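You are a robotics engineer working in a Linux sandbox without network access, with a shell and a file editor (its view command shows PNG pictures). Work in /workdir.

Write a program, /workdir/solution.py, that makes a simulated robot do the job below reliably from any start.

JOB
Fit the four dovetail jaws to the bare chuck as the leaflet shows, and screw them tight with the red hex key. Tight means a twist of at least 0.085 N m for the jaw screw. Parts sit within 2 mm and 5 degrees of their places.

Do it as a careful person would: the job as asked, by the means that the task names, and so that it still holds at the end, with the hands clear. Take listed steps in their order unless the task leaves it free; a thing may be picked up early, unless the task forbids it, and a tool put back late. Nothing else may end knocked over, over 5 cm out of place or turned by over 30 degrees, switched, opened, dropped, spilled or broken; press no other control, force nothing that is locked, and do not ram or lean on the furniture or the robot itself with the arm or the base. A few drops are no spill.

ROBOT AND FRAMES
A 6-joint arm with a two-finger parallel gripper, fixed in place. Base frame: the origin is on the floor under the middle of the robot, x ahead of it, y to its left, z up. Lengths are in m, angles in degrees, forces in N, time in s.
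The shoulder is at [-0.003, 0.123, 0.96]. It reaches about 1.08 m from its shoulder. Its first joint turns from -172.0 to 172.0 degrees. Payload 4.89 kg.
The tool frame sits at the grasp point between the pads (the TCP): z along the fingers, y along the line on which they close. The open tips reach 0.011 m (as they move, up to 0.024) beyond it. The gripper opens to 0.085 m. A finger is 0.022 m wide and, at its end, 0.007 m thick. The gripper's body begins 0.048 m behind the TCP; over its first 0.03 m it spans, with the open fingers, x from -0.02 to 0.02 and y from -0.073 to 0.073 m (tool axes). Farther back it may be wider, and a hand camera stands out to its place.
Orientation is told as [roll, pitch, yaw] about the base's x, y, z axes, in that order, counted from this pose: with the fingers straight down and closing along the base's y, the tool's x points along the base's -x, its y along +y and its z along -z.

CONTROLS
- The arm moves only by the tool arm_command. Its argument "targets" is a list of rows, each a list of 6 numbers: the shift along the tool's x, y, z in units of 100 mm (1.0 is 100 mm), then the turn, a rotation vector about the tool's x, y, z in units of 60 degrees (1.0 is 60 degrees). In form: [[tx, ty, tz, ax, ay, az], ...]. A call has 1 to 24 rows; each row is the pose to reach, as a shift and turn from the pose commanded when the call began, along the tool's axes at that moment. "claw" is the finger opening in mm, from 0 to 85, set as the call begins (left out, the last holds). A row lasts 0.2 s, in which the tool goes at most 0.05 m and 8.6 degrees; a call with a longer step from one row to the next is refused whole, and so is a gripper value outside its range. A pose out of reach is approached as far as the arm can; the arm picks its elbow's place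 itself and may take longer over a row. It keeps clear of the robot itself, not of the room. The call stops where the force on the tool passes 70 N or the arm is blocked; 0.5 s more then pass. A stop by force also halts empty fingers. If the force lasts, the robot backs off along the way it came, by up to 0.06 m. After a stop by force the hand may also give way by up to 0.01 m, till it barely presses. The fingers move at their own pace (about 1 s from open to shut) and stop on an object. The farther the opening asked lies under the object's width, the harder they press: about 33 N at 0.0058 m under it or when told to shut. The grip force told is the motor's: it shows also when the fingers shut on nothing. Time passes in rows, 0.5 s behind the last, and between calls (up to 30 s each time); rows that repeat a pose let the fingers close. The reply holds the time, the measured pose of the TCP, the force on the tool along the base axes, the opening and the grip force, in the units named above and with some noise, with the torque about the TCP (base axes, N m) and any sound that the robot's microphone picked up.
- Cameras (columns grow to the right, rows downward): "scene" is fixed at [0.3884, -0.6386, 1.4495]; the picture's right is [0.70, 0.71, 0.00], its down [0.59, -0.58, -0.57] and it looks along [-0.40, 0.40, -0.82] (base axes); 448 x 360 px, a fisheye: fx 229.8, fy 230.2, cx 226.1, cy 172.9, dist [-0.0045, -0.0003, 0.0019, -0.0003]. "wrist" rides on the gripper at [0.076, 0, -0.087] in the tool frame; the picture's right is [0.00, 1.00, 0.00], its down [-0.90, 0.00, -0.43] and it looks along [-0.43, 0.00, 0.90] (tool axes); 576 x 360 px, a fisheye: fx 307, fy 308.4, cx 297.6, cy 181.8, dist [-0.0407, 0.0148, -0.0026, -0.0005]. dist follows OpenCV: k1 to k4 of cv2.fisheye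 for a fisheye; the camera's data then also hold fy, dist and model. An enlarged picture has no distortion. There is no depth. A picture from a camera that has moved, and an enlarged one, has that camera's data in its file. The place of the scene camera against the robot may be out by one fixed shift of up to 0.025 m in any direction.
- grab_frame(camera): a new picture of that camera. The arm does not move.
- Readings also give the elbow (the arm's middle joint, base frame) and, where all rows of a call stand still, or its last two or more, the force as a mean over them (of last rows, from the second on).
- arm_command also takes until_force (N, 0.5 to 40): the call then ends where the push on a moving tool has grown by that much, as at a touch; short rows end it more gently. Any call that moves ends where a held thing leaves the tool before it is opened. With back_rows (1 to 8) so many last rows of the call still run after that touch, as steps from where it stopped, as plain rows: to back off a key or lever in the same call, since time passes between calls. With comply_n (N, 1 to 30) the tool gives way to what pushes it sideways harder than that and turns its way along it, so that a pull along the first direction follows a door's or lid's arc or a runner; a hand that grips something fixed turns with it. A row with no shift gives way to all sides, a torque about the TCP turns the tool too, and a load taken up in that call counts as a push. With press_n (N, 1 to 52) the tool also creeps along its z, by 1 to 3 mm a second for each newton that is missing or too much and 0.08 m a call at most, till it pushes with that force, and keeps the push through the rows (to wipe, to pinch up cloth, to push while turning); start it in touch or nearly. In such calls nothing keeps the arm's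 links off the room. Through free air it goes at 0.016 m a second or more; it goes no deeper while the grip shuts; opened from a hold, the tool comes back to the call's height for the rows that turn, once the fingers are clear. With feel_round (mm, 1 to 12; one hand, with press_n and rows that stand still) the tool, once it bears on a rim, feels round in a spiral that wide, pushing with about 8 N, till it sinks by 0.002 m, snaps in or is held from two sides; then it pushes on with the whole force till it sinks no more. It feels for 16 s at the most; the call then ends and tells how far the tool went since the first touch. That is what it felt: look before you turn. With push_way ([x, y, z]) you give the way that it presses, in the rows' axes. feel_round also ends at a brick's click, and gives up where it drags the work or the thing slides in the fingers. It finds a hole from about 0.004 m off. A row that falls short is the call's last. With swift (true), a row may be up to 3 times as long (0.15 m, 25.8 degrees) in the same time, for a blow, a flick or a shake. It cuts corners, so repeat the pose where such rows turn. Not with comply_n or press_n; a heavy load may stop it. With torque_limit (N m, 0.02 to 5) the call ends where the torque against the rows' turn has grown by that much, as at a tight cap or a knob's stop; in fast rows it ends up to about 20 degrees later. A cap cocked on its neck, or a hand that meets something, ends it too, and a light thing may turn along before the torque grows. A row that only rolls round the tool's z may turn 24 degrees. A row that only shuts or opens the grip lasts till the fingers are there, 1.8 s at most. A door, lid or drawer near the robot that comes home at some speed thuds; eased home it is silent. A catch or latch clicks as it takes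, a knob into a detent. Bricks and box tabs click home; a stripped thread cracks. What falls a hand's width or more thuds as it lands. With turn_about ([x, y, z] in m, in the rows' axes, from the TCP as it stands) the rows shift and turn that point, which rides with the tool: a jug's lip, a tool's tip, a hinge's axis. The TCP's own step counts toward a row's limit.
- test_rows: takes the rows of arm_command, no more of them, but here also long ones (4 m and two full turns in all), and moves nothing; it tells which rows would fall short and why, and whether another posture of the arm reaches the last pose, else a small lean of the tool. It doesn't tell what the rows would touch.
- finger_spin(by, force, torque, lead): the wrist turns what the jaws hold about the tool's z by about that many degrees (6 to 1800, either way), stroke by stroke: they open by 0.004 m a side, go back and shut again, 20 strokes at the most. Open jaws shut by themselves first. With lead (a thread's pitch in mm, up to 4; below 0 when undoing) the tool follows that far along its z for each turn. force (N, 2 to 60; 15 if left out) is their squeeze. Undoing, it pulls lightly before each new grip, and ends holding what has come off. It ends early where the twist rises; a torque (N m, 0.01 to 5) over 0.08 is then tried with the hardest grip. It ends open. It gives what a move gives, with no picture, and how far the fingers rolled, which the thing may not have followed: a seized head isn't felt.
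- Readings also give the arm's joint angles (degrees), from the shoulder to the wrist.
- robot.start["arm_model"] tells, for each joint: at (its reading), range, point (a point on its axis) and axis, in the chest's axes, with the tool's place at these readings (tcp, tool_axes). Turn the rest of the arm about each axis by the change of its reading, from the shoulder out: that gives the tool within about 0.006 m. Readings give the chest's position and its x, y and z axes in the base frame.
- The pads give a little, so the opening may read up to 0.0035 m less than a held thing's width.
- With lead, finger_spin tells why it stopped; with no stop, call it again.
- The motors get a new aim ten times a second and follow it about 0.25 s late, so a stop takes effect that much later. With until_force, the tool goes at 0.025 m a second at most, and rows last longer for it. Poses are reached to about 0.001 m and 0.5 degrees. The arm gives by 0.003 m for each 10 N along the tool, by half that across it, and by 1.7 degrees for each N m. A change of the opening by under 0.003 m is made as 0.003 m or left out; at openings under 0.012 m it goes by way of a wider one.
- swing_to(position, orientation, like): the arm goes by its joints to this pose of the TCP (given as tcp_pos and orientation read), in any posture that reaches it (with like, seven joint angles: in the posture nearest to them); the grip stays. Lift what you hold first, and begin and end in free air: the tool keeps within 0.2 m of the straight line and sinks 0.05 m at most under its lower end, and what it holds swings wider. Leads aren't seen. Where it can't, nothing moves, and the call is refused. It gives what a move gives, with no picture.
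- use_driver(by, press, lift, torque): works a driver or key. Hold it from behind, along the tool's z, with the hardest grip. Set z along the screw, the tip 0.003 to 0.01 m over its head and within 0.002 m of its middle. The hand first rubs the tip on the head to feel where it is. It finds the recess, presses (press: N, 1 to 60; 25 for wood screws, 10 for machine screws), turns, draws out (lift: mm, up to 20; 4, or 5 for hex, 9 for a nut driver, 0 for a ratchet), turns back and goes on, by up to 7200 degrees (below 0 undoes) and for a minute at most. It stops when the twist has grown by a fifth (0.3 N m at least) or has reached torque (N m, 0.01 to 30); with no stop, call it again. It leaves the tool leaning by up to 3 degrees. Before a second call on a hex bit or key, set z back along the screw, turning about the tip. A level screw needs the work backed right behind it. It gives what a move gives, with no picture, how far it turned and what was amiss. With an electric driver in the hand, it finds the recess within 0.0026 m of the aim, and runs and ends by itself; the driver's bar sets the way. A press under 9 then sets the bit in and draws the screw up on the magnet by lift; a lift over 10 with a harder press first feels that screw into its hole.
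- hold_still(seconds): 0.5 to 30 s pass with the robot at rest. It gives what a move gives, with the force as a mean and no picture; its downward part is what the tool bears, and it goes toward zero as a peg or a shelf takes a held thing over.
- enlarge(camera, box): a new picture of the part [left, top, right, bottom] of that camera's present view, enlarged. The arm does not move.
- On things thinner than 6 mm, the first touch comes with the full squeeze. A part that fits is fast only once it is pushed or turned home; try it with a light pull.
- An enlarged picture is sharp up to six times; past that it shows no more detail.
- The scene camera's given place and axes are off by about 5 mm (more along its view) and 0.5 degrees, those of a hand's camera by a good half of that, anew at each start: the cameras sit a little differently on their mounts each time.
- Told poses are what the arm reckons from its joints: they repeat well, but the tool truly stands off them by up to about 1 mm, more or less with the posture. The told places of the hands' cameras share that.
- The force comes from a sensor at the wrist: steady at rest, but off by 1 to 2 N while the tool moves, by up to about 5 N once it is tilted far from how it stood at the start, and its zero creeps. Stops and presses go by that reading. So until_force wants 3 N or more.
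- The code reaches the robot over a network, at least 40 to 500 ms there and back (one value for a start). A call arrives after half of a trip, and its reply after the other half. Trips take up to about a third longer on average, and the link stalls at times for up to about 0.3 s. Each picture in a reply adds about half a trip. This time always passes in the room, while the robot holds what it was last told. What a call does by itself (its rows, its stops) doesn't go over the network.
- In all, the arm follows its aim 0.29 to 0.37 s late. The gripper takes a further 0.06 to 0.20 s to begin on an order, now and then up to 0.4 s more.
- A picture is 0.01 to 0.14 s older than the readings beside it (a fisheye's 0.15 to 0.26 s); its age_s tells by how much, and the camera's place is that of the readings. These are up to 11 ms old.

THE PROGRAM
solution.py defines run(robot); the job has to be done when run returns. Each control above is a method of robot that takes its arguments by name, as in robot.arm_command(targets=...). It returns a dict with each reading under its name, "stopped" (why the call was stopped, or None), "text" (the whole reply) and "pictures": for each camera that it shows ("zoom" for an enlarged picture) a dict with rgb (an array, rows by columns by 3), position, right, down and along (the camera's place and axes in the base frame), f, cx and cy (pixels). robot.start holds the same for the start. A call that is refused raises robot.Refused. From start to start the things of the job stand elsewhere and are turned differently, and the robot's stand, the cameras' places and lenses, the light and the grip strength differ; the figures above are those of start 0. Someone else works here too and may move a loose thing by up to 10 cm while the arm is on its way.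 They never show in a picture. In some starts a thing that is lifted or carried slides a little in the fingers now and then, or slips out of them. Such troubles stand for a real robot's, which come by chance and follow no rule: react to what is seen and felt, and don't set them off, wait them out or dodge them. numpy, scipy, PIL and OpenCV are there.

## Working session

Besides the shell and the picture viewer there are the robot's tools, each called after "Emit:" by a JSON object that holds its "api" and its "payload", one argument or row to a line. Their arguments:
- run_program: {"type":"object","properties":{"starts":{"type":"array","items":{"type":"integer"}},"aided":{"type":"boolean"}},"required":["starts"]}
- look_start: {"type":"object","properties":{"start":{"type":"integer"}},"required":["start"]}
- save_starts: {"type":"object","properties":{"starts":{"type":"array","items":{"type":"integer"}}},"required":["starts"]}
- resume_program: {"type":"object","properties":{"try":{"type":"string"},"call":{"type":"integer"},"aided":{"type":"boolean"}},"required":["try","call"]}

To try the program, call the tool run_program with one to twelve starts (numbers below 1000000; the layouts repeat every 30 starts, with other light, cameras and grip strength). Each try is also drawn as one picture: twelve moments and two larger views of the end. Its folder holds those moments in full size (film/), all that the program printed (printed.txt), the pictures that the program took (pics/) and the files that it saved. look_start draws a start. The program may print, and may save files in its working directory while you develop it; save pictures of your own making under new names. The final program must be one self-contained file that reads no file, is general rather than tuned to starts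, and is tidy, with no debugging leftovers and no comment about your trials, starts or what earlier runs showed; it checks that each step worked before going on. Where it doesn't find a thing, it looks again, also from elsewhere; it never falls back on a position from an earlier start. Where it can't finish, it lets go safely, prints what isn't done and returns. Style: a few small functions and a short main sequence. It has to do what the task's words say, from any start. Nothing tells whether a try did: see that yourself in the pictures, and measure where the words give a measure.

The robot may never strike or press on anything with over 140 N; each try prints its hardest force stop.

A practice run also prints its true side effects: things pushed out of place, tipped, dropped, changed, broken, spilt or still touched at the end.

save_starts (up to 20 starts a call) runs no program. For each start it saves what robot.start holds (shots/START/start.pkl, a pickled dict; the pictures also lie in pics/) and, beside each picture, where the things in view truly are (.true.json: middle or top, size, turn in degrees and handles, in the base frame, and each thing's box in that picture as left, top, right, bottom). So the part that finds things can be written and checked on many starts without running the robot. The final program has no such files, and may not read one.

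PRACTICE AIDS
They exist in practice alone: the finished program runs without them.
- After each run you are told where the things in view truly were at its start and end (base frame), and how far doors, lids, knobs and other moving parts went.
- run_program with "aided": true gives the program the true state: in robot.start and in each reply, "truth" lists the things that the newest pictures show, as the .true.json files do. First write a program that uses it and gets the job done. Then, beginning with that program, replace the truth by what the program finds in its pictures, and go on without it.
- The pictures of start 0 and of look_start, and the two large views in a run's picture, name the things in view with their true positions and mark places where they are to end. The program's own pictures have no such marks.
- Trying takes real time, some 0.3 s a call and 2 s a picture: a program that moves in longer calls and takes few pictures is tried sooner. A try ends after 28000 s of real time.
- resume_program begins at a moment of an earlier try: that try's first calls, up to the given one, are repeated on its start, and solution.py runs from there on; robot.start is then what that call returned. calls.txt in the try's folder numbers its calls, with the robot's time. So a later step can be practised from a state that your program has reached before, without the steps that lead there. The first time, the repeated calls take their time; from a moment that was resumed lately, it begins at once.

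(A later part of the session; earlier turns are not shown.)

View /workdir/my/v.png

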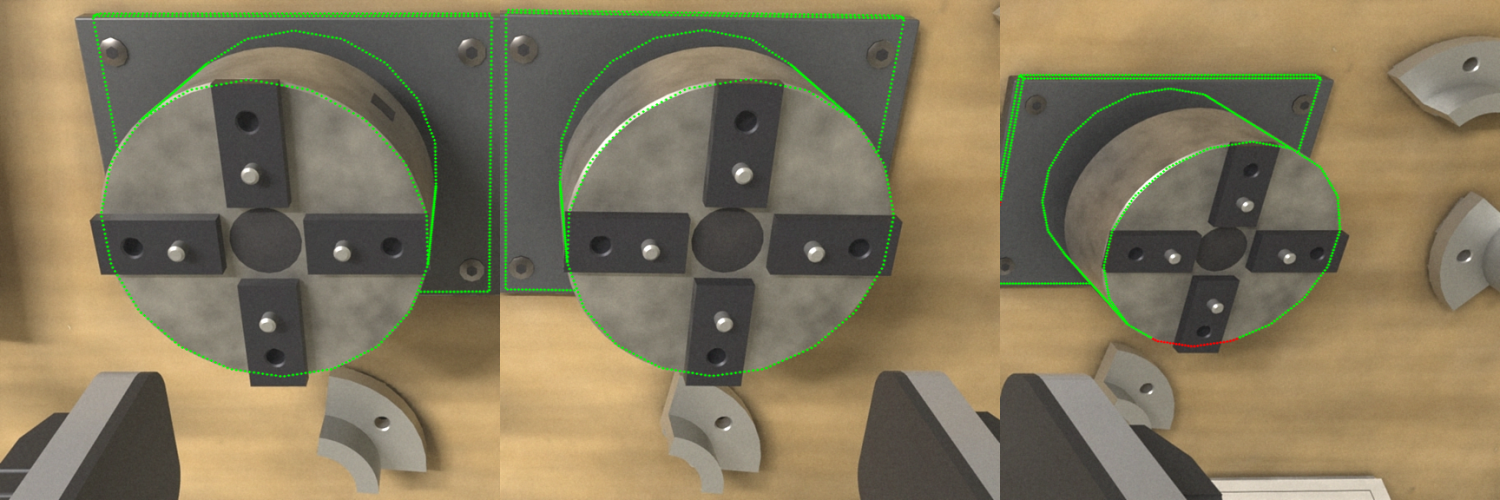

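```bash
cd /workdir; wc -l src/*; cat src/a_vision.py
```

```text
  292 src/a_vision.py
  592 src/b_job.py
   64 src/z_debug.py
  948 total
"""Fits the four dovetail jaws to the chuck, sets their screws and tightens them with the red hex key.

Poses are 4 x 4 matrices in the base frame; lengths are in m and angles in degrees.
"""
import itertools
from collections import namedtuple

import cv2
import numpy as np
from numpy.linalg import inv, norm
from scipy.ndimage import gaussian_filter1d
from scipy.optimize import least_squares
from scipy.spatial.distance import cdist
from scipy.spatial.transform import Rotation
from scipy.stats import theilslopes

MM = 0.001
BENCH_Z, RACK_Z, SLIDE_Z, KEY_Z = 0.740, 0.770, 0.818, 0.850   # heights of top faces
CAMERA = (0.076, 0, -0.087)                      # in the tool frame
DOWN = np.diag([-1.0, 1, -1, 1])                 # fingers straight down
LOOK = 0.09                                      # a last look is taken from this far back
Fit = namedtuple("Fit", "pose share camera_error")
Grasp = namedtuple("Grasp", "pose opening width cost direct")
Part = namedtuple("Part", "name solid mark colour outline spins grasps pinches")
Thing = namedtuple("Thing", "part pose")


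class Mishap(Exception):
    """A step did not go as it should."""


# ---------------------------------------------------------------- geometry

def pose(x=0.0, y=0.0, z=0.0, roll=0.0, pitch=0.0, yaw=0.0):
    result = np.eye(4)
    result[:3, :3] = Rotation.from_euler("xyz", [roll, pitch, yaw], degrees=True).as_matrix()
    result[:3, 3] = x, y, z
    return result


def placed(frame, points):
    return np.asarray(points) @ frame[:3, :3].T + frame[:3, 3]


def raised(frame, height):
    return pose(z=height) @ frame


def unit(vectors):
    return vectors / norm(vectors, axis=-1, keepdims=True)


def heading(vector):
    return np.degrees(np.arctan2(vector[1], vector[0]))


def wrapped(angle, period=360):
    return (angle + period / 2) % period - period / 2


def gap(a, b):
    return norm(a[:2, 3] - b[:2, 3])


def distance(a, b):
    """How far apart two poses are, at the worst of a few points 0.05 m from the origin."""
    points = np.vstack([np.zeros(3), 0.05 * np.eye(3)])
    return norm(placed(a, points) - placed(b, points), axis=1).max()


def square(half, step):
    """A flat grid of points round the origin."""
    ticks = np.arange(-round(half / step), round(half / step) + 1) * step
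    return np.stack(np.meshgrid(ticks, ticks, [0.0], indexing="ij"), -1)[:, :, 0]


# ---------------------------------------------------------------- shapes

class Solid:
    """A shape made of lofts, each a row of convex rings of corners (mm). It keeps its triangles
    and points along its edges, with each edge's direction and the normals of its two faces."""

    def __init__(self, *lofts, spacing=1.5):
        triangles, samples = [], []
        for loft in lofts:
            corners = np.reshape(loft, (-1, 3)) * MM
            rings = np.arange(len(corners)).reshape(len(loft), -1)
            walls = [[a[i - 1], a[i], b[i], b[i - 1]] for a, b in zip(rings, rings[1:]) for i in range(len(a))]
            normals = {}
            for face in [rings[0][::-1], rings[-1], *walls]:
                normal = unit(np.cross(corners[face], np.roll(corners[face], -1, 0)).sum(0))
                normals.update({edge: normal for edge in zip(face, np.roll(face, -1))})
                triangles += [corners[[face[0], *pair]] for pair in zip(face[1:], face[2:])]
            for a, b in (edge for edge in normals if edge[0] < edge[1]):
                way = corners[b] - corners[a]
                count = max(1, round(norm(way) / MM / spacing))
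                samples += [(corners[a] + way * (i + 0.5) / count, unit(way), normals[a, b], normals[b, a]) for i in range(count)]
        self.triangles, self.samples = np.array(triangles), np.array(samples)
        self.corners = np.unique(self.triangles.reshape(-1, 3), axis=0)
        self.middle, self.size = (self.corners.min(0) + self.corners.max(0)) / 2, np.ptp(self.corners, axis=0).max()

    def edges(self, eye, creases):
        """The edge points in sight from the eye, their directions, and the way across them and outward."""
        points, ways, left, right = np.moveaxis(self.samples, 1, 0)
        facing = np.sign(np.sum(left * (eye - points), 1))
        shown = (facing * np.sum(right * (eye - points), 1) < 0) | creases & (np.sum(left * right, 1) < 0.7)
        points, ways = points[shown], (ways * facing[:, None])[shown]
        weights = (points - eye) @ inv(self.triangles - eye + 1e-9 * np.eye(3))
        shown = ~((weights > 1e-6).all(2) & (weights.sum(2) > 1.002)).any(0) & (norm(np.cross(ways, unit(eye - points)), axis=1) > 0.3)
        return points[shown], ways[shown], unit(np.cross(ways, eye - points))[shown]

    def shadow(self, place, sight, step, size):
        """Its silhouette on a square grid in the plane z = 0, seen along that line of sight."""
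        points = placed(place, self.triangles)
        flat = (points - points[..., 2:] * sight / sight[2])[..., 1::-1] / step + size // 2
        picture = np.zeros((size, size), np.uint8)
        for triangle in np.int32(flat * 16):
            cv2.fillConvexPoly(picture, triangle, 1, shift=4)
        return picture


def ring(radius, z, x=0.0, angles=range(0, 360, 20)):
    return [(x + radius * np.cos(a), radius * np.sin(a), z) for a in np.radians(angles)]


def prism(corners, bottom, top):
    return [[(x, y, z) for x, y, *_ in corners] for z in (bottom, top)]


def handle_loft():
    """A bar of 71 x 16 x 16 mm with rounded edges."""
    corners = np.array(ring(1, 0, 0, [quarter + angle for quarter in range(0, 360, 90) for angle in (1, 30, 60, 89)]))[:, :2]
    return [[(side * (31.3 + 4.2 * np.sin(bend)), y, z - 8) for y, z in 3.6 * np.sign(corners) + 4.2 * np.cos(bend) * corners]
            for side in (-1, 1) for bend in np.radians((0, 30, 60, 85)[::side])]


# A jaw's origin lies under it, on the axis of the chuck that it is fitted to; x points outward.
# The origins of the chuck, a screw and the key lie in the middle of their tops.
SLIDES = Solid(*(placed(pose(yaw=yaw), loft) for yaw in (0, 90, 180, 270) for loft in (
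    prism([(13, -9), (46, -9), (46, 9), (13, 9)], -5, 0), [ring(2.7, 0.05, 39, range(0, 360, 45))])), [ring(11, -5)], spacing=3)
SPAN = np.linspace(-43, 43, 9)
JAW_SHAPE = Solid(prism(ring(47.1, 0, 2.8, SPAN) + ring(17, 0, 2.8, (43, -43)), 3, 11.5),
                  *(prism([(19, 9.5 * side), (47.6, 9.5 * side), (38, 27.6 * side)], 0, 3) for side in (1, -1)),
                  np.swapaxes([ring(radius, z, 2.8, SPAN) for radius, z in ((22.6, 11.5), (27.2, 11.5), (27.6, 27.5), (18.3, 27.5))], 0, 1),
                  *([ring(radius, z, x, range(0, 360, 30))] for radius, z, x in ((3.25, 11.55, 39), (3.7, 2.95, 39), (3.7, 2.95, 25))))
SCREW_SHAPE = Solid([ring(radius, z) for radius, z in ((2.4, -18), (2.95, -17.3), (2.95, -6), (4.85, -6), (4.85, -0.6), (4.3, 0))], spacing=1)
KEY_SHAPE = Solid(handle_loft(), [ring(5.1, -38), ring(8, -16)], prism(ring(2.8, 0, 0, range(30, 390, 60)), -106, -38))
HANDLE = Solid(handle_loft(), [ring(5.1, -38), ring(8, -16)])
KEY_HOLE = Solid([ring(3.2, 0)])


# ---------------------------------------------------------------- seeing

# Weights on the logarithms of red, green and blue.
DARK, GREY, BLACK, RED = np.array([(-0.33, -0.34, -0.33), (-1, 0, 1), (-1.5, 0, 0.8), (1, -1, 0)])


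class View:
    """A picture of the wrist camera; error is how the camera truly sits on its mount."""

    def __init__(self, picture, tool, opening, error):
        self.lens, self.tool, self.opening = picture, tool, opening
        self.image = np.log(cv2.GaussianBlur(picture["rgb"].astype(np.float32), (0, 0), 0.8) + 10)
        self.mount(error)

    def mount(self, error):
        self.pose = self.tool @ pose(*CAMERA) @ error
        self.pose[:3, :3] = self.pose[:3, :3] @ self.tool[:3, :3].T @ np.transpose([self.lens[key] for key in ("right", "down", "along")])

    def unhidden(self, points):
        """Which of these points lie in the picture and not behind the hand."""
        u, v = pixels(self.lens, placed(inv(self.pose), points))
        height, width = self.image.shape[:2]
        x, y, z = np.moveaxis(placed(inv(self.tool), points) - CAMERA, -1, 0) / MM
        x, z = np.maximum(-x, 1e-3), np.maximum(z, 1e-3)
        tips = np.interp(self.opening, (20, 40, 85), (113, 111, 100))
        enters, leaves = 63 / x, np.minimum(np.minimum(88 / x, tips / z), 1)
        hidden = (enters < leaves) & (abs(y) * leaves > self.opening / 2 + 0.6) | (z < 0.8 * x) & (abs(y) > 0.1 * x)
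        return (u > 0) & (u < width - 1) & (v > 0) & (v < height - 1) & ~hidden

    def colours(self, points):
        """Log colours at a 2-D array of points."""
        u, v = pixels(self.lens, placed(inv(self.pose), points))
        return cv2.remap(self.image, np.float32(u), np.float32(v), cv2.INTER_LINEAR, None, cv2.BORDER_REPLICATE)


def pixels(lens, points):
    x, y, z = np.moveaxis(points, -1, 0)
    scale = 1 / np.maximum(z, 1e-6)
    if lens.get("model") == "fisheye":
        radius = np.hypot(x, y) + 1e-9
        angle = np.arctan2(radius, z)
        scale = angle * np.polyval([*lens["dist"][::-1], 1], angle ** 2) / radius
    return lens["cx"] + lens["f"] * x * scale, lens["cy"] + lens.get("fy", lens["f"]) * y * scale


def spot(view, frame, half, solid, colour, places, count=1):
    """Slides a solid's silhouettes, in each of these places, over the frame's plane.
    Gives the best matches as (correlation, pose)."""
    step, sight = solid.size / (40 if half < 0.1 else 22), -placed(inv(frame), view.pose[:3, 3])
    grid, size, scores = square(half + solid.size, step), 2 * round(solid.size / step) + 1, []
    image, seen = np.float32(view.colours(placed(frame, grid)) @ colour), np.float32(view.unhidden(placed(frame, grid)))
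    for place in places:
        inside = solid.shadow(place, sight, step, size)
        mask = np.float32(cv2.distanceTransform(1 - inside, cv2.DIST_L2, 3) < size / 12)
        mask /= mask.sum()
        share = np.sum(mask * inside)
        mean, power, cover, match = (cv2.filter2D(layer, -1, np.float32(kernel)) for layer, kernel in (
            (image, mask), (image ** 2, mask), (seen, mask), (image, mask * (inside - share) / np.sqrt(share - share ** 2))))
        scores.append(match / np.sqrt(abs(power - mean ** 2) + 0.06 ** 2) * (cover > 0.8))
    best, found = np.max(scores, 0) * (abs(grid).max(2) < half), []
    for _ in range(count):
        at = np.unravel_index(best.argmax(), best.shape)
        found.append((best[at], frame @ pose(*grid[at]) @ places[np.argmax([score[at] for score in scores])]))
        best[norm(grid - grid[at], axis=-1) < solid.size / 2] = 0
    return found


def turned(place, angles):
    return [pose(yaw=angle) @ place for angle in angles]


def trace(view, thing, solid, colour, reach):
    """Searches across a solid's edges. Gives their points and directions, the camera's rays to the
    edges found, and how many were looked for. With a colour, only the silhouette counts."""
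    points, ways, normals = solid.edges(placed(inv(thing), view.pose[:3, 3]), colour is None)
    across = np.arange(-reach, reach, 0.05 * MM)
    lines = placed(thing, points[:, None] + across[:, None] * normals[:, None])
    slope = gaussian_filter1d(view.colours(lines), 2.5, axis=1, order=1) * 8
    strength = norm(slope @ np.transpose([DARK, 1.5 * GREY, RED]), axis=2) if colour is None else -slope @ colour
    at = (strength * np.exp(-0.5 * (across / reach) ** 2)).argmax(1)
    seen = view.unhidden(placed(thing, points))
    good = seen & (strength.max(1) > 0.04)
    return points[good], ways[good], placed(inv(view.pose), lines[np.arange(len(at)), at][good]), seen.sum()


def refine(views, solid, guess, slack, reaches=None, axes=np.eye(4), colour=None):
    """Fits a solid to the pictures. Slack: how far it may be off along the axes (mm) and about them and,
    with six more, the camera. Gives the pose, the share of its edges that were found and the camera's error."""
    slack = np.pad(slack, (0, 12 - len(slack))) * np.tile([MM, MM, MM, 1, 1, 1], 2)
    pivot = pose(*placed(guess, solid.middle) - axes[:3, 3]) @ axes

    def state(free):
        values = slack.copy()
        values[slack > 0] *= free
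        error = pose(*values[6:])
        for view in views if slack[6] else ():
            view.mount(error)
        return pivot @ pose(*values[:6]) @ inv(pivot) @ guess, error

    def misses(free):
        thing, result = state(free)[0], []
        for view, (points, ways, rays, _) in zip(views, found):
            camera = inv(thing) @ view.pose
            result.append(np.sum((points - camera[:3, 3]) * unit(np.cross(rays @ camera[:3, :3].T, ways)), 1) / MM)
        return np.concatenate(result)

    free = np.zeros(np.count_nonzero(slack))
    for reach in reaches or (4, 3, 2, 1.3, 0.8)[2 * (solid.size < 0.03):]:
        thing = state(free)[0]
        found = [trace(view, thing, solid, colour, reach * MM) for view in views]
        free = least_squares(lambda f: np.append(reach / 2 * np.arctan(misses(f) * 2 / reach), f), free, xtol=1e-3, ftol=1e-3).x
    thing, error = state(free)
    return Fit(thing, np.sum(abs(misses(free)) < 0.35) / max(10, sum(result[3] for result in found)), error)


def tumbles(solid, spins):
    """Poses with the solid's middle at the origin, turned every way in steps of 20 degrees."""
    return [pose(pitch=tilt, yaw=yaw) @ pose(yaw=spin) @ pose(*-solid.middle) for tilt in range(0, 181, 20) for spin in spins
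            for yaw in np.linspace(0, 360, round(17 * np.sin(np.radians(tilt))) + 1, endpoint=False)]


def sighting(views, point, half, part, places):
    """Matches a part's silhouettes near a point in each view. Gives the mean correlation and where the sights cross."""
    matches = [spot(view, pose(*point), half, part.mark, part.colour, places)[0] for view in views]
    eyes = np.array([view.pose[:3, 3] for view in views])
    sights = unit(np.array([placed(match, part.mark.middle) for _, match in matches]) - eyes)
    across = np.eye(3) - sights[:, :, None] * sights[:, None]
    return np.mean([score for score, _ in matches]), np.linalg.solve(across.sum(0), np.einsum("nij,nj->i", across, eyes))


def study(views, point, part):
    """Fits a part that may lie any way near a point to views from several sides."""
    places, size = tumbles(part.mark, part.spins), part.mark.size
    for half in (0.03, size / 4):
        _, point = sighting(views, point, half, part, places[::len(places) // 50])
    ranked = sorted(((*sighting(views, point, size / 6, part, [place]), place) for place in places), key=lambda match: -match[0])
    slack = (5, 5, 5, 15, 15, 15)
    fits = [refine(views, part.mark, pose(*centre) @ place, slack, np.array((6, 4, 3, 2, 1.3, 0.8)[2 * (size < 0.03):]), colour=part.outline)
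            for _, centre, place in ranked[:12]]
    dbg("study", part.name, ranked[0][0], [round(f.share, 2) for f in fits])  #D
    return refine(views, part.solid, max(fits, key=lambda fit: fit.share).pose, slack, colour=part.outline)
```

```bash
cd /workdir; sed -n 1,420p src/b_job.py
```

```text
def middle(thing):
    return placed(thing.pose, thing.part.solid.middle)


def read(view, guess, reach=0.02, turns=range(-12, 13, 6)):
    """A thing that rests like the guess, within reach of it and turned by one of the turns, or None."""
    part = guess.part
    centre = pose(*placed(guess.pose, part.mark.middle))
    score, best = spot(view, centre, reach, part.mark, part.colour, turned(inv(centre) @ guess.pose, [0] if part is SCREW else turns))[0]
    fit = refine([view], part.mark, best, (5, 5, 0, 0, 0, 10 * (part is not SCREW)), colour=part.outline)
    dbg("read", part.name, score, fit.share, fit.pose)  #D
    return Thing(part, fit.pose) if fit.share > 0.55 and score > 0.55 * (part is SCREW) else None


# ---------------------------------------------------------------- parts and how to hold them

def jaw_grasps():
    """Across the wall or by the wall's ends; only an upright hand across the wall fits between the other jaws."""
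    for (turn, opening, width), lean in itertools.product(((90, 24, 12.7), (-90, 24, 12.7), (0, 50, 37), (180, 50, 37)), range(-32, 33, 8)):
        tips = pose(0.0238, 0, 0.0145 + 0.011 * np.sin(np.radians(abs(lean))), yaw=turn) @ DOWN @ pose(pitch=lean)
        yield Grasp(tips @ pose(z=-0.0243), opening, width, abs(lean) / 8 + opening / 24, lean == 0 and opening == 24)


# The pads sit outward of a screw, to pass the jaw's wall.
JAW = Part("jaw", JAW_SHAPE, JAW_SHAPE, GREY, None, list(jaw_grasps()))
SCREW = Part("screw", SCREW_SHAPE, SCREW_SHAPE, BLACK, DARK, [Grasp(pose(0.005, 0, 0.019, yaw=turn) @ DOWN, 20, 9.7, 0, True) for turn in (180, 0)])
KEY = Part("key", KEY_SHAPE, HANDLE, RED, None, [Grasp(pose(z=-0.012, yaw=turn) @ DOWN, 30, 15.6, 0, True) for turn in (0, 180)])


# ---------------------------------------------------------------- moving

def posture(tool):
    """The arm's heading, the angle of its last joint and its stretch from shoulder to wrist."""
    wrist = placed(tool, (0, 0, -0.242)) - (0.06, 0, 0.96)
    swing = heading(wrist) - np.degrees(np.arcsin(0.133 / max(0.133, norm(wrist[:2]))))
    side = pose(yaw=swing)[:3, 1]
    outward = np.cross(tool[:3, 2], side)
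    stretch = norm(wrist - 0.133 * side - 0.1 * outward / norm(outward))
    return swing, heading((-outward @ tool[:3, 0], outward @ tool[:3, 1])), stretch


class Hand:
    """The arm, the fingers and the wrist camera. The load is the thing held, in the tool frame."""

    def __init__(self, robot):
        self.robot, self.camera_error = robot, np.eye(4)
        self.load = self.grasp = None
        self.note(robot.start)
        self.first = self.look()

    def note(self, reply):
        self.pose = pose(*reply["tcp_pos"], *reply["orientation"]) @ DOWN
        self.width, self.force = reply["grip_width"] / MM, norm(reply["wrist_force"])
        if self.load and self.width < self.grasp.width / 2:
            name, self.load = self.load.part.name, None
            raise Mishap(f"the {name} slipped out of the fingers")
        return reply["stopped"]

    def send(self, steps, **options):
        rows = [[*step[:3, 3] * 10, *Rotation.from_matrix(step[:3, :3]).as_rotvec(degrees=True) / 60] for step in steps]
        return self.note(self.robot.arm_command(targets=np.array(rows).tolist(), **options))

    def path(self, goal):
        """Steps along the straight line to the goal that turn the way the last joint can go."""
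        (swing, twist, _), (end_swing, end_twist, _) = posture(self.pose), posture(goal)
        turn, shift = end_twist - end_swing - twist + swing, inv(self.pose) @ goal
        lean = Rotation.from_matrix((shift @ pose(yaw=-turn))[:3, :3]).as_rotvec()
        count = int(max(norm(shift[:3, 3]) / 0.04, (abs(turn) + np.degrees(norm(lean))) / 8)) + 1
        for share in np.arange(1, count + 1) / count:
            step = pose(*shift[:3, 3] * share, yaw=turn * share)
            step[:3, :3] = Rotation.from_rotvec(lean * share).as_matrix() @ step[:3, :3]
            yield step

    def move(self, goal, within=0.004, **options):
        """Goes to the goal through free air."""
        for _ in range(4):
            steps = list(self.path(goal))[:20]
            stopped = self.send(steps + steps[-1:], **options)
            if stopped or self.force > 10:
                raise Mishap(stopped or "the hand met something")
            if distance(self.pose, goal) < within:
                return
        raise Mishap("the arm fell short")

    def miss(self, goal):
        """The way, in the tool frame, from the fingertips or the foot of the load to where the goal has them."""
        point = (0, 0, 0.024)
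        if self.load:
            solid = self.load.part.solid
            point = placed(self.load.pose, (*solid.middle[:2], solid.corners[:, 2].min()))
        return placed(inv(self.pose) @ goal, point) - point

    def shift(self, way, **options):
        count = int(norm(way) / 0.02) + 1
        return self.send([pose(*way * min(1, row / count)) for row in range(1, count + 2)], **options)

    def aim(self, goal, **options):
        """Goes to the goal as exactly as the arm can."""
        self.move(goal, **options)
        for _ in range(3):
            if norm(self.miss(goal)) > 0.25 * MM:
                self.shift(self.miss(goal))

    def touch(self, goal, force=4):
        """Goes gently towards the goal; tells whether something was in the way."""
        return bool(self.shift(self.miss(goal), until_force=force))

    def lift(self, height):
        stopped = self.shift(self.pose[2, :3] * height)
        if stopped:
            raise Mishap(stopped)

    def press(self, force, **options):
        self.send([np.eye(4)] * 4, press_n=force, **options)

    def grip(self, opening):
        self.send([np.eye(4)], claw=opening)

    def release(self):
        """Opens the fingers and draws them back."""
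        self.load = None
        self.grip(self.grasp.opening - 3)
        self.shift(np.array([0, 0, -0.05]))

    def look(self, at=None, half=0.05):
        """The whole picture, or an enlargement of what lies within half of a point."""
        if at is None:
            return View(self.robot.grab_frame(camera="wrist")["pictures"]["wrist"], self.pose, self.width, self.camera_error)
        first = self.first
        point = placed(inv(first.pose) @ first.tool @ inv(self.pose), at[:3])
        reach = np.clip(half / norm(point) * first.lens["f"], 48, 180)
        u, v = np.clip(pixels(first.lens, point), reach, np.array(first.image.shape[1::-1]) - reach)
        box = [int(u - reach), int(v - reach), int(u + reach), int(v + reach)]
        return View(self.robot.enlarge(camera="wrist", box=box)["pictures"]["zoom"], self.pose, self.width, self.camera_error)

    def look_at(self, thing):
        return self.look(placed(thing.pose, thing.part.mark.middle), 0.012 + 0.55 * thing.part.mark.size)

    def measure(self):
        """Sees how the load sits, for it may slide or turn between the pads; tells whether it was clearly seen."""
        part, held = self.load
        view, pads = self.look_at(Thing(part, self.pose @ held)), self.pose @ pose(z=0.015)
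        fits = [refine([view], part.solid, raised(pads @ pose(pitch=turn) @ inv(pads) @ self.pose @ held, -sag * MM),
                       (3, 0.5, 3, 0.5, 4, 4 * (part is JAW)), axes=self.pose, colour=part.outline)
                for sag in (0, 4, 8)[:2 + (part is not SCREW)] for turn in (0, -5, 5)]
        fit = max(fits, key=lambda fit: fit.share + 0.15 * (fit is fits[0]))
        dbg("measure", part.name, [round(f.share, 2) for f in fits], inv(self.pose) @ fit.pose @ self.grasp.pose)  #D
        if fit.share > 0.7:
            self.load = Thing(part, inv(self.pose) @ fit.pose)
        return fit.share > 0.7

    def holding_at(self, goal):
        """The tool pose that has the load at the goal."""
        return goal @ inv(self.load.pose)


# ---------------------------------------------------------------- the workplace

def chuck_in(hand, view):
    """The chuck's pose, with x away from the robot, if the view shows its cross of dark slides."""
    for score, guess in spot(view, pose(*hand.pose[:2, 3], SLIDE_Z), 0.8, SLIDES, DARK, turned(pose(), range(0, 90, 6)), 2):
        if score > 0.5:
            close = hand.look(guess[:3, 3], 0.08)
            _, guess = spot(close, guess, 0.02, SLIDES, DARK, turned(pose(), range(-6, 7, 2)))[0]
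            chuck, share, _ = refine([close], SLIDES, guess, (5, 5, 0, 0, 0, 3), colour=DARK)
            dbg("find_chuck", score, share, chuck)  #D
            if share > 0.5:
                return chuck @ pose(yaw=90 * round((heading(chuck[:, 3]) - heading(chuck[:, 0])) / 90))


def find_chuck(hand):
    """Looks round from above; while the chuck is not in sight, goes on to whatever looks most like the red key."""
    place, keys = hand.pose[:2, 3], []
    for _ in range(4):
        for pitch, yaw in ((0, 0), (-20, 0), (-20, -35), (-20, 35), (-20, 70)):
            hand.move(pose(*place, 1.32, 0, pitch, yaw) @ DOWN @ pose(z=0.12), claw=85)
            view = hand.look()
            chuck = chuck_in(hand, view)
            if chuck is not None:
                return chuck
            keys += spot(view, pose(*place, KEY_Z), 0.8, HANDLE, RED, turned(pose(), range(0, 180, 12)), 2)
        _, key = max(keys, key=lambda match: match[0])
        keys = [(score - (gap(other, key) < 0.1), other) for score, other in keys]
        place = unit(key[:2, 3]) * np.clip(norm(key[:2, 3]) - 0.1, 0.55, 0.75)
    raise Mishap("the chuck is not to be seen")


def calibrate(hand, chuck):
    """Measures the chuck, and with it how the camera sits on the hand, from five sides."""
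    views = []
    for x, y, z, yaw in ((-0.04, 0.06, 0.15, 0), (-0.04, -0.06, 0.15, 0), (0, 0, 0.06, 0), (0, 0, 0.06, -90), (0, 0, 0.06, 90)):
        hand.move(chuck @ pose(x, y, z, yaw=yaw) @ DOWN)
        views.append(hand.look(chuck[:3, 3], 0.07))
        if len(views) == 1:
            chuck = spot(views[0], chuck, 0.03, SLIDES, DARK, turned(pose(), range(-4, 5)))[0][1]
    chuck, share, hand.camera_error = refine(views, SLIDES, chuck, (5, 5, 0, 0, 0, 3, 3, 3, 4, 0.4, 0.4, 0.4), (9, 6, 4, 2.5, 1.5, 1, 0.8))
    dbg("calibrate", share, chuck, hand.camera_error)  #D
    if share < 0.55:
        raise Mishap("the chuck could not be measured")
    return chuck


class Seat:
    """A jaw's place on the chuck, and how far the work on it has come."""

    def __init__(self, name, place):
        self.name, self.place, self.jaw, self.screwed, self.tight = name, place, None, False, False

    def screw(self, height=0.021):
        """The screw's pose with its top at this height over the jaw's foot."""
        return self.jaw @ pose(0.039, 0, height)


class Bench:
    """What stands round the chuck. Its frame lies on the bench under the chuck; the rack's lies at the
    mouth of the key's hole, with y along the rack."""

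    def __init__(self, hand, chuck):
        self.hand, self.frame = hand, raised(chuck, BENCH_Z - SLIDE_Z)
        self.seats = [Seat(name, chuck @ pose(z=-0.003, yaw=yaw)) for name, yaw in (("right", -90), ("left", 90), ("far", 0), ("near", 180))]
        self.things, self.rack, self.pulled = [], None, 0.0
        self.left, self.leaflet = 0.2, (0, 0.2)
        self.measure_limits(self.overview())

    def overview(self, x=0.0, y=0.03):
        self.travel(self.frame @ pose(x, y, 0.36) @ DOWN)
        if self.hand.width < 80:
            self.hand.grip(85)
        return self.hand.look()

    def measure_limits(self, view):
        """Finds the bench's edge by the wall, and the foot of the leaflet."""
        grid = square(0.34, 0.004)
        x, y = grid[:, 0, 0], grid[0, :, 1]
        colours = view.colours(placed(self.frame, grid))
        across = np.median(colours[abs(x) < 0.16], 0)
        self.left = y[(norm(across - gaussian_filter1d(across, 4, axis=0), axis=1) * (y > 0.12)).argmax()] - 0.004
        wood = abs(colours @ GREY - np.median(across @ GREY)) < 0.25
        feet = x[np.cumsum(wood[:, abs(y) < 0.1] - 0.2, 0).argmax(0)]
        self.leaflet = theilslopes(feet, y[abs(y) < 0.1])[:2]
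        dbg("limits", self.left, self.leaflet)  #D

    def bushes(self):
        return [self.rack @ pose(0, 0.0535 + 0.046 * index, 0.013, yaw=90) for index in (3, 2, 1, 0)]

    def guesses(self, view, part):
        """Where an overview suggests that things of this part stand."""
        if part is SCREW:
            return self.bushes() if self.rack is not None else []
        if part is KEY:
            matches = spot(view, raised(self.frame, KEY_Z - BENCH_Z), 0.33, HANDLE, RED, turned(pose(), range(0, 180, 6)), 2)
        else:
            matches = spot(view, self.frame @ pose(-0.04, 0.04), 0.3, part.mark, GREY, turned(pose(-0.0325), range(0, 360, 15)), 10)
        return [guess for score, guess in matches if score > 0.5 and self.on_bench(placed(guess, part.mark.middle))]

    def on_bench(self, point):
        x, y, _ = placed(inv(self.frame), point)
        return np.hypot(x, y) > 0.06 and x < np.polyval(self.leaflet, y) + 0.03 and -0.26 < y < self.left

    def is_new(self, thing):
        return all(norm(middle(thing) - middle(other)) > 0.02 for other in self.found(thing.part))

    def found(self, part):
        return [thing for thing in self.things if thing.part is part]

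    def missing(self, part):
        loose = 1 if part is KEY else sum(seat.jaw is None if part is JAW else not seat.screwed for seat in self.seats)
        return loose > len(self.found(part))

    def search(self, view, part):
        """Adds the things of this part that an overview shows."""
        for guess in (Thing(part, place) for place in self.guesses(view, part)):
            if self.missing(part) and self.is_new(guess):
                thing = read(self.hand.look_at(guess), guess, 0.015, range(0, 360, 6) if part is JAW else range(-12, 13, 6))
                if thing and self.is_new(thing):
                    self.add(thing)

    def add(self, thing):
        if thing.part is KEY and (self.rack is None or gap(self.rack, thing.pose) > 0.015):
            self.rack = thing.pose @ pose(z=RACK_Z - KEY_Z, yaw=180 * (thing.pose[:3, 1] @ self.frame[:3, 0] > 0))
        self.things.append(thing)

    def survey(self, wanted):
        """Looks from more and more places until the key, the loose jaws and the wanted part are all found."""
        self.things, parts = [], (KEY, JAW, wanted)
        for place in ((0, 0.03), (-0.18, 0.03), (-0.1, 0.14), (0, -0.12), (-0.2, -0.1)):
            if any(map(self.missing, parts)):
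                view = self.overview(*place)
                for part in (KEY, JAW, SCREW)[:2 + (wanted is SCREW)]:
                    if self.missing(part):
                        self.search(view, part)

    def clearance(self, centres, radii, but=None):
        """The least distance of some balls from the wall, the leaflet and the things on the bench."""
        posts = [(self.frame, 0, 0.053, 0.843), (self.frame, 0, 0.093, 0.752)]
        if self.rack is not None and (but is None or but.part is JAW):
            posts += [(self.rack, y, 0.034, 0.783) for y in np.arange(0, 0.21, 0.025)]
        x, y, z = placed(inv(self.frame), centres).T
        gaps = [self.left + 0.02 - y, np.polyval(self.leaflet, y) + 0.36 * z - x, np.maximum(y + 0.25, z - 0.045), np.maximum(y + 0.27, z - 0.08)]
        gaps += [np.maximum(norm(centres[:, :2] - placed(frame, (0, along, 0))[:2], axis=1) - radius, centres[:, 2] - top)
                 for frame, along, radius, top in posts]
        gaps += [cdist(centres, placed(thing.pose, thing.part.solid.samples[::4, 0])).min(1) for thing in self.things if thing is not but]
        return np.min(np.array(gaps) - radii)

    def awkwardness(self, tool, opening, but=None):
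        """0 for a pose with room to spare, growing as it nears a limit; infinite past one."""
        _, twist, stretch = posture(tool)
        spare = 0.812 - max(stretch, posture(raised(tool, 0.05))[2], posture(raised(tool, 0.11))[2] - 0.005)
        if spare < 0 or abs(twist) > 160:
            return np.inf
        balls = [(0, 0, -75, 38), (0, 0, -120, 40), (0, 0, -170, 45), (0, 0, -240, 60), (76, 0, -100, 30), (40, 0, -110, 30)]
        for side in (-1, 1):
            balls += [(x, side * (opening / 2 + 3.5), 19, 5) for x in (-7, 7)] + [(0, side * 45, -55, 22)]
            balls += [(0, side * (opening / 2 + 8), -2, 12), (0, side * (opening / 2 + 18), -25, 16)]
        balls = np.array(balls) * MM
        room = min(self.clearance(placed(at, balls[:, :3]), balls[:, 3], but) for at in (tool, tool @ pose(z=-LOOK)))
        return np.inf if room < 0 else 10 * max(0, 1 - room / 0.015) ** 2 + 5 * max(0, 1 - spare / 0.015) ** 2 + abs(twist) / 300

    def inward(self, tool, height):
        """The nearest place above this pose where the hand can turn freely."""
        x, y, z = placed(inv(self.frame), tool[:3, 3])
        x, y = min(x, np.polyval(self.leaflet, y) - 0.07), min(y, self.left - 0.1)
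        result = tool.copy()
        result[:3, 3] = placed(self.frame, (x, y, max(z, height - BENCH_Z)))
        result[:2, 3] *= min(1, 0.9 / norm(result[:2, 3]))
        return result

    def travel(self, goal, **options):
        """Goes up, across above all that stands on the bench, and down to the goal."""
        hand, height = self.hand, 0.965 if self.hand.load and self.hand.load.part is KEY else 0.905
        here, there = (raised(end, np.clip(height - end[2, 3], 0, 0.1)) for end in (hand.pose, goal))
        for stop in (here, self.inward(here, height), self.inward(there, height), there):
            if min(distance(here, there), distance(stop, hand.pose), distance(stop, goal)) > 0.008:
                hand.move(stop, 0.02)
        hand.move(goal, **options)


# ---------------------------------------------------------------- picking and placing

def suits(grasp, goal):
    return grasp.direct and abs(posture(goal @ grasp.pose)[1]) < 150


def choose(bench, part, goal):
    """The easiest thing of a part to take to the goal, the grasp on it and what that costs."""
    return min(((bench.awkwardness(thing.pose @ pose(yaw=spin) @ grasp.pose, grasp.opening, thing)
                 + grasp.cost + 3 * (not suits(grasp, goal)), thing, spin, grasp)
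                for thing in bench.found(part) for grasp in part.grasps for spin in ((0, 180) if part is SCREW else (0,))),
               key=lambda plan: plan[0])


def take(bench, thing, spin, grasp):
    """Lifts a thing, after a last look at it."""
    hand = bench.hand
    hand.grip(min(85, grasp.opening + 15))
    bench.travel(thing.pose @ pose(yaw=spin) @ grasp.pose @ pose(z=-LOOK))
    seen = read(hand.look_at(thing), Thing(thing.part, thing.pose @ pose(yaw=spin)), 0.012)
    if seen is None:
        raise Mishap(f"the {thing.part.name} is not where it was")
    if thing.part is KEY:
        front = hand.look_at(seen)
        side = min((hand.pose @ pose(yaw=turn) for turn in (70, -70)), key=lambda tool: bench.awkwardness(tool, 45, thing))
        hand.move(side)
        fit = refine([front, hand.look(middle(seen), 0.06)], KEY_SHAPE, seen.pose, (3, 3, 1, 3, 3, 3))
        dbg("lean", fit.share, inv(seen.pose) @ fit.pose)  #D
        seen = Thing(KEY, fit.pose)
    hand.aim(seen.pose @ grasp.pose @ pose(z=-0.03), claw=grasp.opening)
    if hand.touch(seen.pose @ grasp.pose, 8):
        raise Mishap("the fingers met something")
    hand.grip(0)
    hand.grasp, bench.things = grasp, [other for other in bench.things if other is not thing]
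    if abs(hand.width - grasp.width) > 3:
        hand.release()
        raise Mishap(f"the fingers did not close on the {thing.part.name}")
    centring = pose(y=-placed(inv(hand.pose) @ seen.pose, grasp.pose[:3, 3])[1])
    hand.load = Thing(thing.part, centring @ inv(hand.pose) @ seen.pose)
    hand.lift(0.06)
    hand.measure()


def fetch(bench, part, goal):
    """Takes a thing of the part in a grasp that suits the goal, setting it down to grasp it anew if need be."""
    for _ in range(4):
        if bench.missing(part) and not bench.found(part):
            bench.survey(part)
        if not bench.found(part):
            raise Mishap(f"no {part.name} is to be seen")
        cost, thing, spin, grasp = choose(bench, part, goal)
        dbg("plan", part.name, cost, thing.pose, grasp.pose, grasp.opening)  #D
        if cost < np.inf:
            take(bench, thing, spin, grasp)
            if suits(grasp, goal):
                return
            put_away(bench, goal)
        elif part is not JAW:
            slide_rack(bench, 0.025)
        else:
            break
    raise Mishap(f"no {part.name} can be grasped")


def insert(bench, goal, rim, force):
    """Lowers the load to the goal, past a rim so far above it, feeling round where it meets the rim."""
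    hand = bench.hand
    bench.travel(raised(hand.holding_at(goal), rim + 0.03))
    for _ in range(3):
        hand.measure()
        home = hand.holding_at(goal)
        hand.move(raised(home, rim + 0.024))
        if not hand.touch(raised(home, rim + 0.003)):
            hand.aim(raised(home, rim + 0.003))
            hand.touch(raised(home, -0.004))
            dbg("touch", hand.load.part.name, hand.miss(home) * 1000)  #D
            hand.press(force, **{"feel_round": 3} if hand.miss(home)[2] > rim / 3 else {})
            dbg("felt", hand.miss(home) * 1000)  #D
            if hand.miss(home)[2] < rim / 3:
                return hand.release()
        dbg("stuck", hand.miss(home) * 1000)  #D
        hand.lift(home[2, 3] + rim + 0.03 - hand.pose[2, 3])
```

```bash
cd /workdir; sed -n '421,$p' src/b_job.py; cat src/z_debug.py; cat mk.sh
```

```text
    raise Mishap(f"the {hand.load.part.name} did not go in")


def park(bench, goal):
    """Sets the load down on a free patch of the bench, turned like the goal as far as may be."""
    hand, options = bench.hand, []
    for x, y, turn in itertools.product(np.arange(-0.2, 0.13, 0.04), np.arange(-0.08, 0.17, 0.04), (0, -60, 60, -120, 120, 180)):
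        place = bench.frame @ pose(x, y, yaw=heading((inv(bench.frame) @ goal)[:, 0]) + turn) @ pose(-0.0325)
        room = bench.clearance(placed(bench.frame, [(x, y, 0)]), 0.035)
        if room > 0.01:
            options.append((bench.awkwardness(hand.holding_at(place), hand.grasp.opening) + abs(turn) / 100 - 50 * min(room, 0.04), place))
    _, place = min(options, key=lambda option: option[0])
    bench.travel(raised(hand.holding_at(place), 0.025))
    hand.touch(raised(hand.holding_at(place), -0.01))
    bench.add(Thing(hand.load.part, place))
    hand.release()


def rack_key(bench):
    """Finds the key's hole beyond the key's tip and stands the key in it."""
    hand = bench.hand
    bench.travel(hand.holding_at(raised(bench.rack, 0.136)))
    view = hand.look(bench.rack[:3, 3], 0.025)
    score, hole = spot(view, bench.rack, 0.012, KEY_HOLE, DARK, [pose()])[0]
    dbg("key hole", score, inv(bench.rack) @ hole)  #D
    if score < 0.6:
        raise Mishap("the key's hole is not where it was")
    bench.rack = hole
    insert(bench, raised(hole, 0.08), 0.027, 6)
    bench.add(Thing(KEY, raised(hole, 0.08)))


def put_away(bench, goal):
    hand = bench.hand
    if hand.load.part is KEY:
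        rack_key(bench)
    elif hand.load.part is SCREW:
        bush = next(bush for bush in bench.bushes() if bench.is_new(Thing(SCREW, bush)))
        bush = min((bush, bush @ pose(yaw=180)), key=lambda place: abs(posture(hand.holding_at(place))[1]))
        insert(bench, bush, 0.012, 5)
        bench.add(Thing(SCREW, bush))
    else:
        park(bench, goal)


def slide_rack(bench, length):
    """Slides the rack along itself, towards the robot, to bring its far end within reach."""
    hand, tool = bench.hand, bench.rack @ pose(0, 0.17, 0.002, yaw=-90) @ DOWN
    bench.travel(raised(tool, 0.04), claw=76)
    if hand.touch(tool, 8):
        raise Mishap("the fingers met something")
    hand.grip(56)
    start = hand.pose
    hand.touch(start @ pose(length), 15)
    way = hand.pose @ inv(start)
    hand.grip(76)
    hand.lift(0.05)
    bench.pulled += (inv(start) @ hand.pose)[0, 3]
    bench.rack, bench.things = pose(*placed(way, bench.rack[:3, 3]) - bench.rack[:3, 3]) @ bench.rack, []


# ---------------------------------------------------------------- the steps, each with its check

def inspect(bench, seat):
    """Notes whether the jaw and its screw are in this seat, seen from where the hand sets the screw."""
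    grasp = next(grasp for grasp in SCREW.grasps if suits(grasp, seat.place))
    bench.travel(seat.place @ pose(0.039, 0, 0.08) @ grasp.pose, claw=50)
    view = bench.hand.look_at(Thing(JAW, seat.place))
    jaw, share, _ = refine([view], JAW_SHAPE, seat.place, (1.5, 1.5, 0, 0, 0, 1.5))
    seat.jaw = jaw if share > 0.6 and distance(jaw, seat.place) < 2 * MM else None
    seat.screwed = seat.jaw is not None and refine([view], SCREW_SHAPE, seat.screw(), (1, 1, 1), colour=DARK).share > 0.45
    dbg("inspect", seat.name, share, inv(seat.place) @ jaw, seat.jaw is not None and refine([view], SCREW_SHAPE, seat.screw(), (1, 1, 1), colour=DARK).share)  #D


def jaw_is_fitted(bench, seat):
    inspect(bench, seat)
    return seat.jaw is not None


def fit_jaw(bench, seat):
    fetch(bench, JAW, seat.place)
    insert(bench, seat.place, 0.005, 15)


def screw_is_set(bench, seat):
    persist(bench, seat, jaw_is_fitted, fit_jaw)
    return seat.screwed


def set_screw(bench, seat):
    fetch(bench, SCREW, seat.screw())
    insert(bench, seat.screw(), 0.0085, 5)


def key_tip(bench):
    """Where the key's tip is in the tool frame; takes the key, or takes it anew if it sits askew."""
    hand = bench.hand
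    for _ in range(3):
        if hand.load is None:
            fetch(bench, KEY, bench.rack)
        bench.travel(pose(*placed(bench.frame, (-0.09, 0.11, 0.235)), yaw=heading(bench.frame[:, 0])) @ DOWN)
        seen = hand.measure()
        tip = placed(hand.load.pose, (0, 0, -0.106))
        dbg("tip", tip * 1000)  #D
        if seen and norm(tip[:2]) < 3 * MM:
            return tip
        rack_key(bench)
    raise Mishap("the key does not sit straight in the fingers")


def screw_is_tight(bench, seat):
    return seat.tight


def turn_screw(bench, seat):
    """Works the key for a spell. The screw is tight once the twist has grown with its head down on the jaw."""
    hand, tip = bench.hand, key_tip(bench)
    head = pose(*seat.screw()[:3, 3], yaw=heading(bench.frame[:, 0])) @ DOWN @ pose(*-tip)
    bench.travel(raised(head, 0.014))
    hand.aim(raised(head, 0.008))
    if not hand.touch(raised(head, -0.012), 3):
        raise Mishap("the key did not meet the screw")
    dbg("head", hand.miss(head) * 1000)  #D
    hand.lift(0.006)
    stopped = hand.note(hand.robot.use_driver(by=2000, press=10, lift=5, torque=0.15))
    hand.move(hand.pose @ pose(z=-0.025))
    if stopped and "twist" in stopped:
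        hand.move(raised(head, 0.03))
        screw, share, _ = refine([hand.look(seat.screw()[:3, 3], 0.025)], SCREW_SHAPE, seat.screw(0.0175), (0.3, 0.3, 3), colour=DARK)
        dbg("down", share, inv(seat.screw(0.0175)) @ screw)  #D
        seat.tight = screw[2, 3] < seat.screw(0.02)[2, 3]


def tools_are_back(bench, _):
    if bench.hand.load is None:
        bench.survey(KEY)
    return bool(bench.found(KEY)) and bench.pulled < 0.01


def put_tools_back(bench, _):
    if bench.hand.load:
        rack_key(bench)
    else:
        slide_rack(bench, -bench.pulled)


def persist(bench, seat, check, action):
    """Acts until the check passes. After a mishap it empties the hand and forgets where things were."""
    for _ in range(14):
        try:
            if check(bench, seat):
                return
            action(bench, seat)
        except Mishap as mishap:
            print(f"Trying again: {mishap}.")
            dbg("MISHAP", mishap)  #D
            bench.hand.look()  #D
            if bench.hand.load:
                put_away(bench, seat.place)
            bench.things = []
            if "to be seen" in str(mishap) or "grasped" in str(mishap): raise SystemError  #D
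    raise Mishap("it failed again and again")


def run(robot):
    hand = Hand(robot)
    bench = Bench(hand, calibrate(hand, find_chuck(hand)))
    for check, action in ((jaw_is_fitted, fit_jaw), (screw_is_set, set_screw), (screw_is_tight, turn_screw)):
        for seat in bench.seats:
            save_state(bench, action.__name__ + seat.name)  #D
            persist(bench, seat, check, action)
    persist(bench, seat, tools_are_back, put_tools_back)


# ================= development only
_LOG = open("log.txt", "w")
_T = [0.0, 0]


def _fmt(a):
    if isinstance(a, np.ndarray) and a.shape == (4, 4):
        return "<" + " ".join(f"{v:.1f}" for v in np.r_[a[:3, 3] * 1000, Rotation.from_matrix(a[:3, :3]).as_euler("xyz", degrees=True)]) + ">"
    if isinstance(a, (float, np.floating)):
        return f"{a:.3f}"
    if isinstance(a, (tuple, list, np.ndarray)):
        return "(" + " ".join(_fmt(v) for v in a) + ")"
    return str(a)


def dbg(*a):
    _LOG.write(f"## {_T[1]} t{_T[0]:.0f} " + " ".join(_fmt(v) for v in a) + "\n"); _LOG.flush()


class _Spy:
    def __init__(s, r):
        s._r = r; s.start = r.start; s.Refused = r.Refused

    def __getattr__(s, name):
        def call(**kw):
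            rep = getattr(s._r, name)(**kw); _T[1] += 1
            k = {a: b for a, b in kw.items() if a != "targets"}
            if "targets" in kw: k["n"] = len(kw["targets"])
            line = f"{_T[1]} {name[:3]} {k}"
            if "tcp_pos" in rep:
                _T[0] = rep["time"]
                line += f" t{rep['time']:.1f} p{rep['tcp_pos']} o{rep['orientation']} F{rep['wrist_force']} T{rep['wrist_torque']} w{rep['grip_width']} g{rep['grasp_force']} j6 {rep['joint angles'][-1]}"
                extra = [l for l in rep["text"].split("\n") if not l.startswith(("time", "tcp_pos", "orientation", "wrist_", "grip_w", "grasp_f", "joint", "elbow", "chest", "truth"))]
                if extra: line += " !! " + " | ".join(extra)
            elif rep.get("truth"):
                line += " " + "; ".join(f"{t['name'].split()[-1]} {t['centre']} y{t['yaw']} t{t['tilt']} z{t['foot_top_z']}" for t in rep["truth"]
                                        if "centre" in t and t["name"] in ("dovetail jaw", "jaw screw", "red hex key", "screw rack"))
            _LOG.write(line + "\n"); _LOG.flush()
            return rep
        return call


_STATES = {}


def save_state(bench, tag):
    import pickle
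    dbg("STATE", tag)
    _STATES[_T[1]] = dict(tag=tag, error=bench.hand.camera_error, frame=bench.frame, rack=bench.rack, pulled=bench.pulled, left=bench.left, leaflet=bench.leaflet,
                          seats=[(s.jaw, s.screwed, s.tight) for s in bench.seats])
    pickle.dump(_STATES, open("state.pkl", "wb"))


_run = run


def run(robot):
    import traceback
    try:
        _run(_Spy(robot))
    except Exception:
        dbg(traceback.format_exc()); print(traceback.format_exc()[-600:])
#!/bin/bash
cd /workdir; cat src/a_vision.py src/b_job.py src/z_debug.py $1 > solution.py; python3 -c "import ast;ast.parse(open('solution.py').read())"
```

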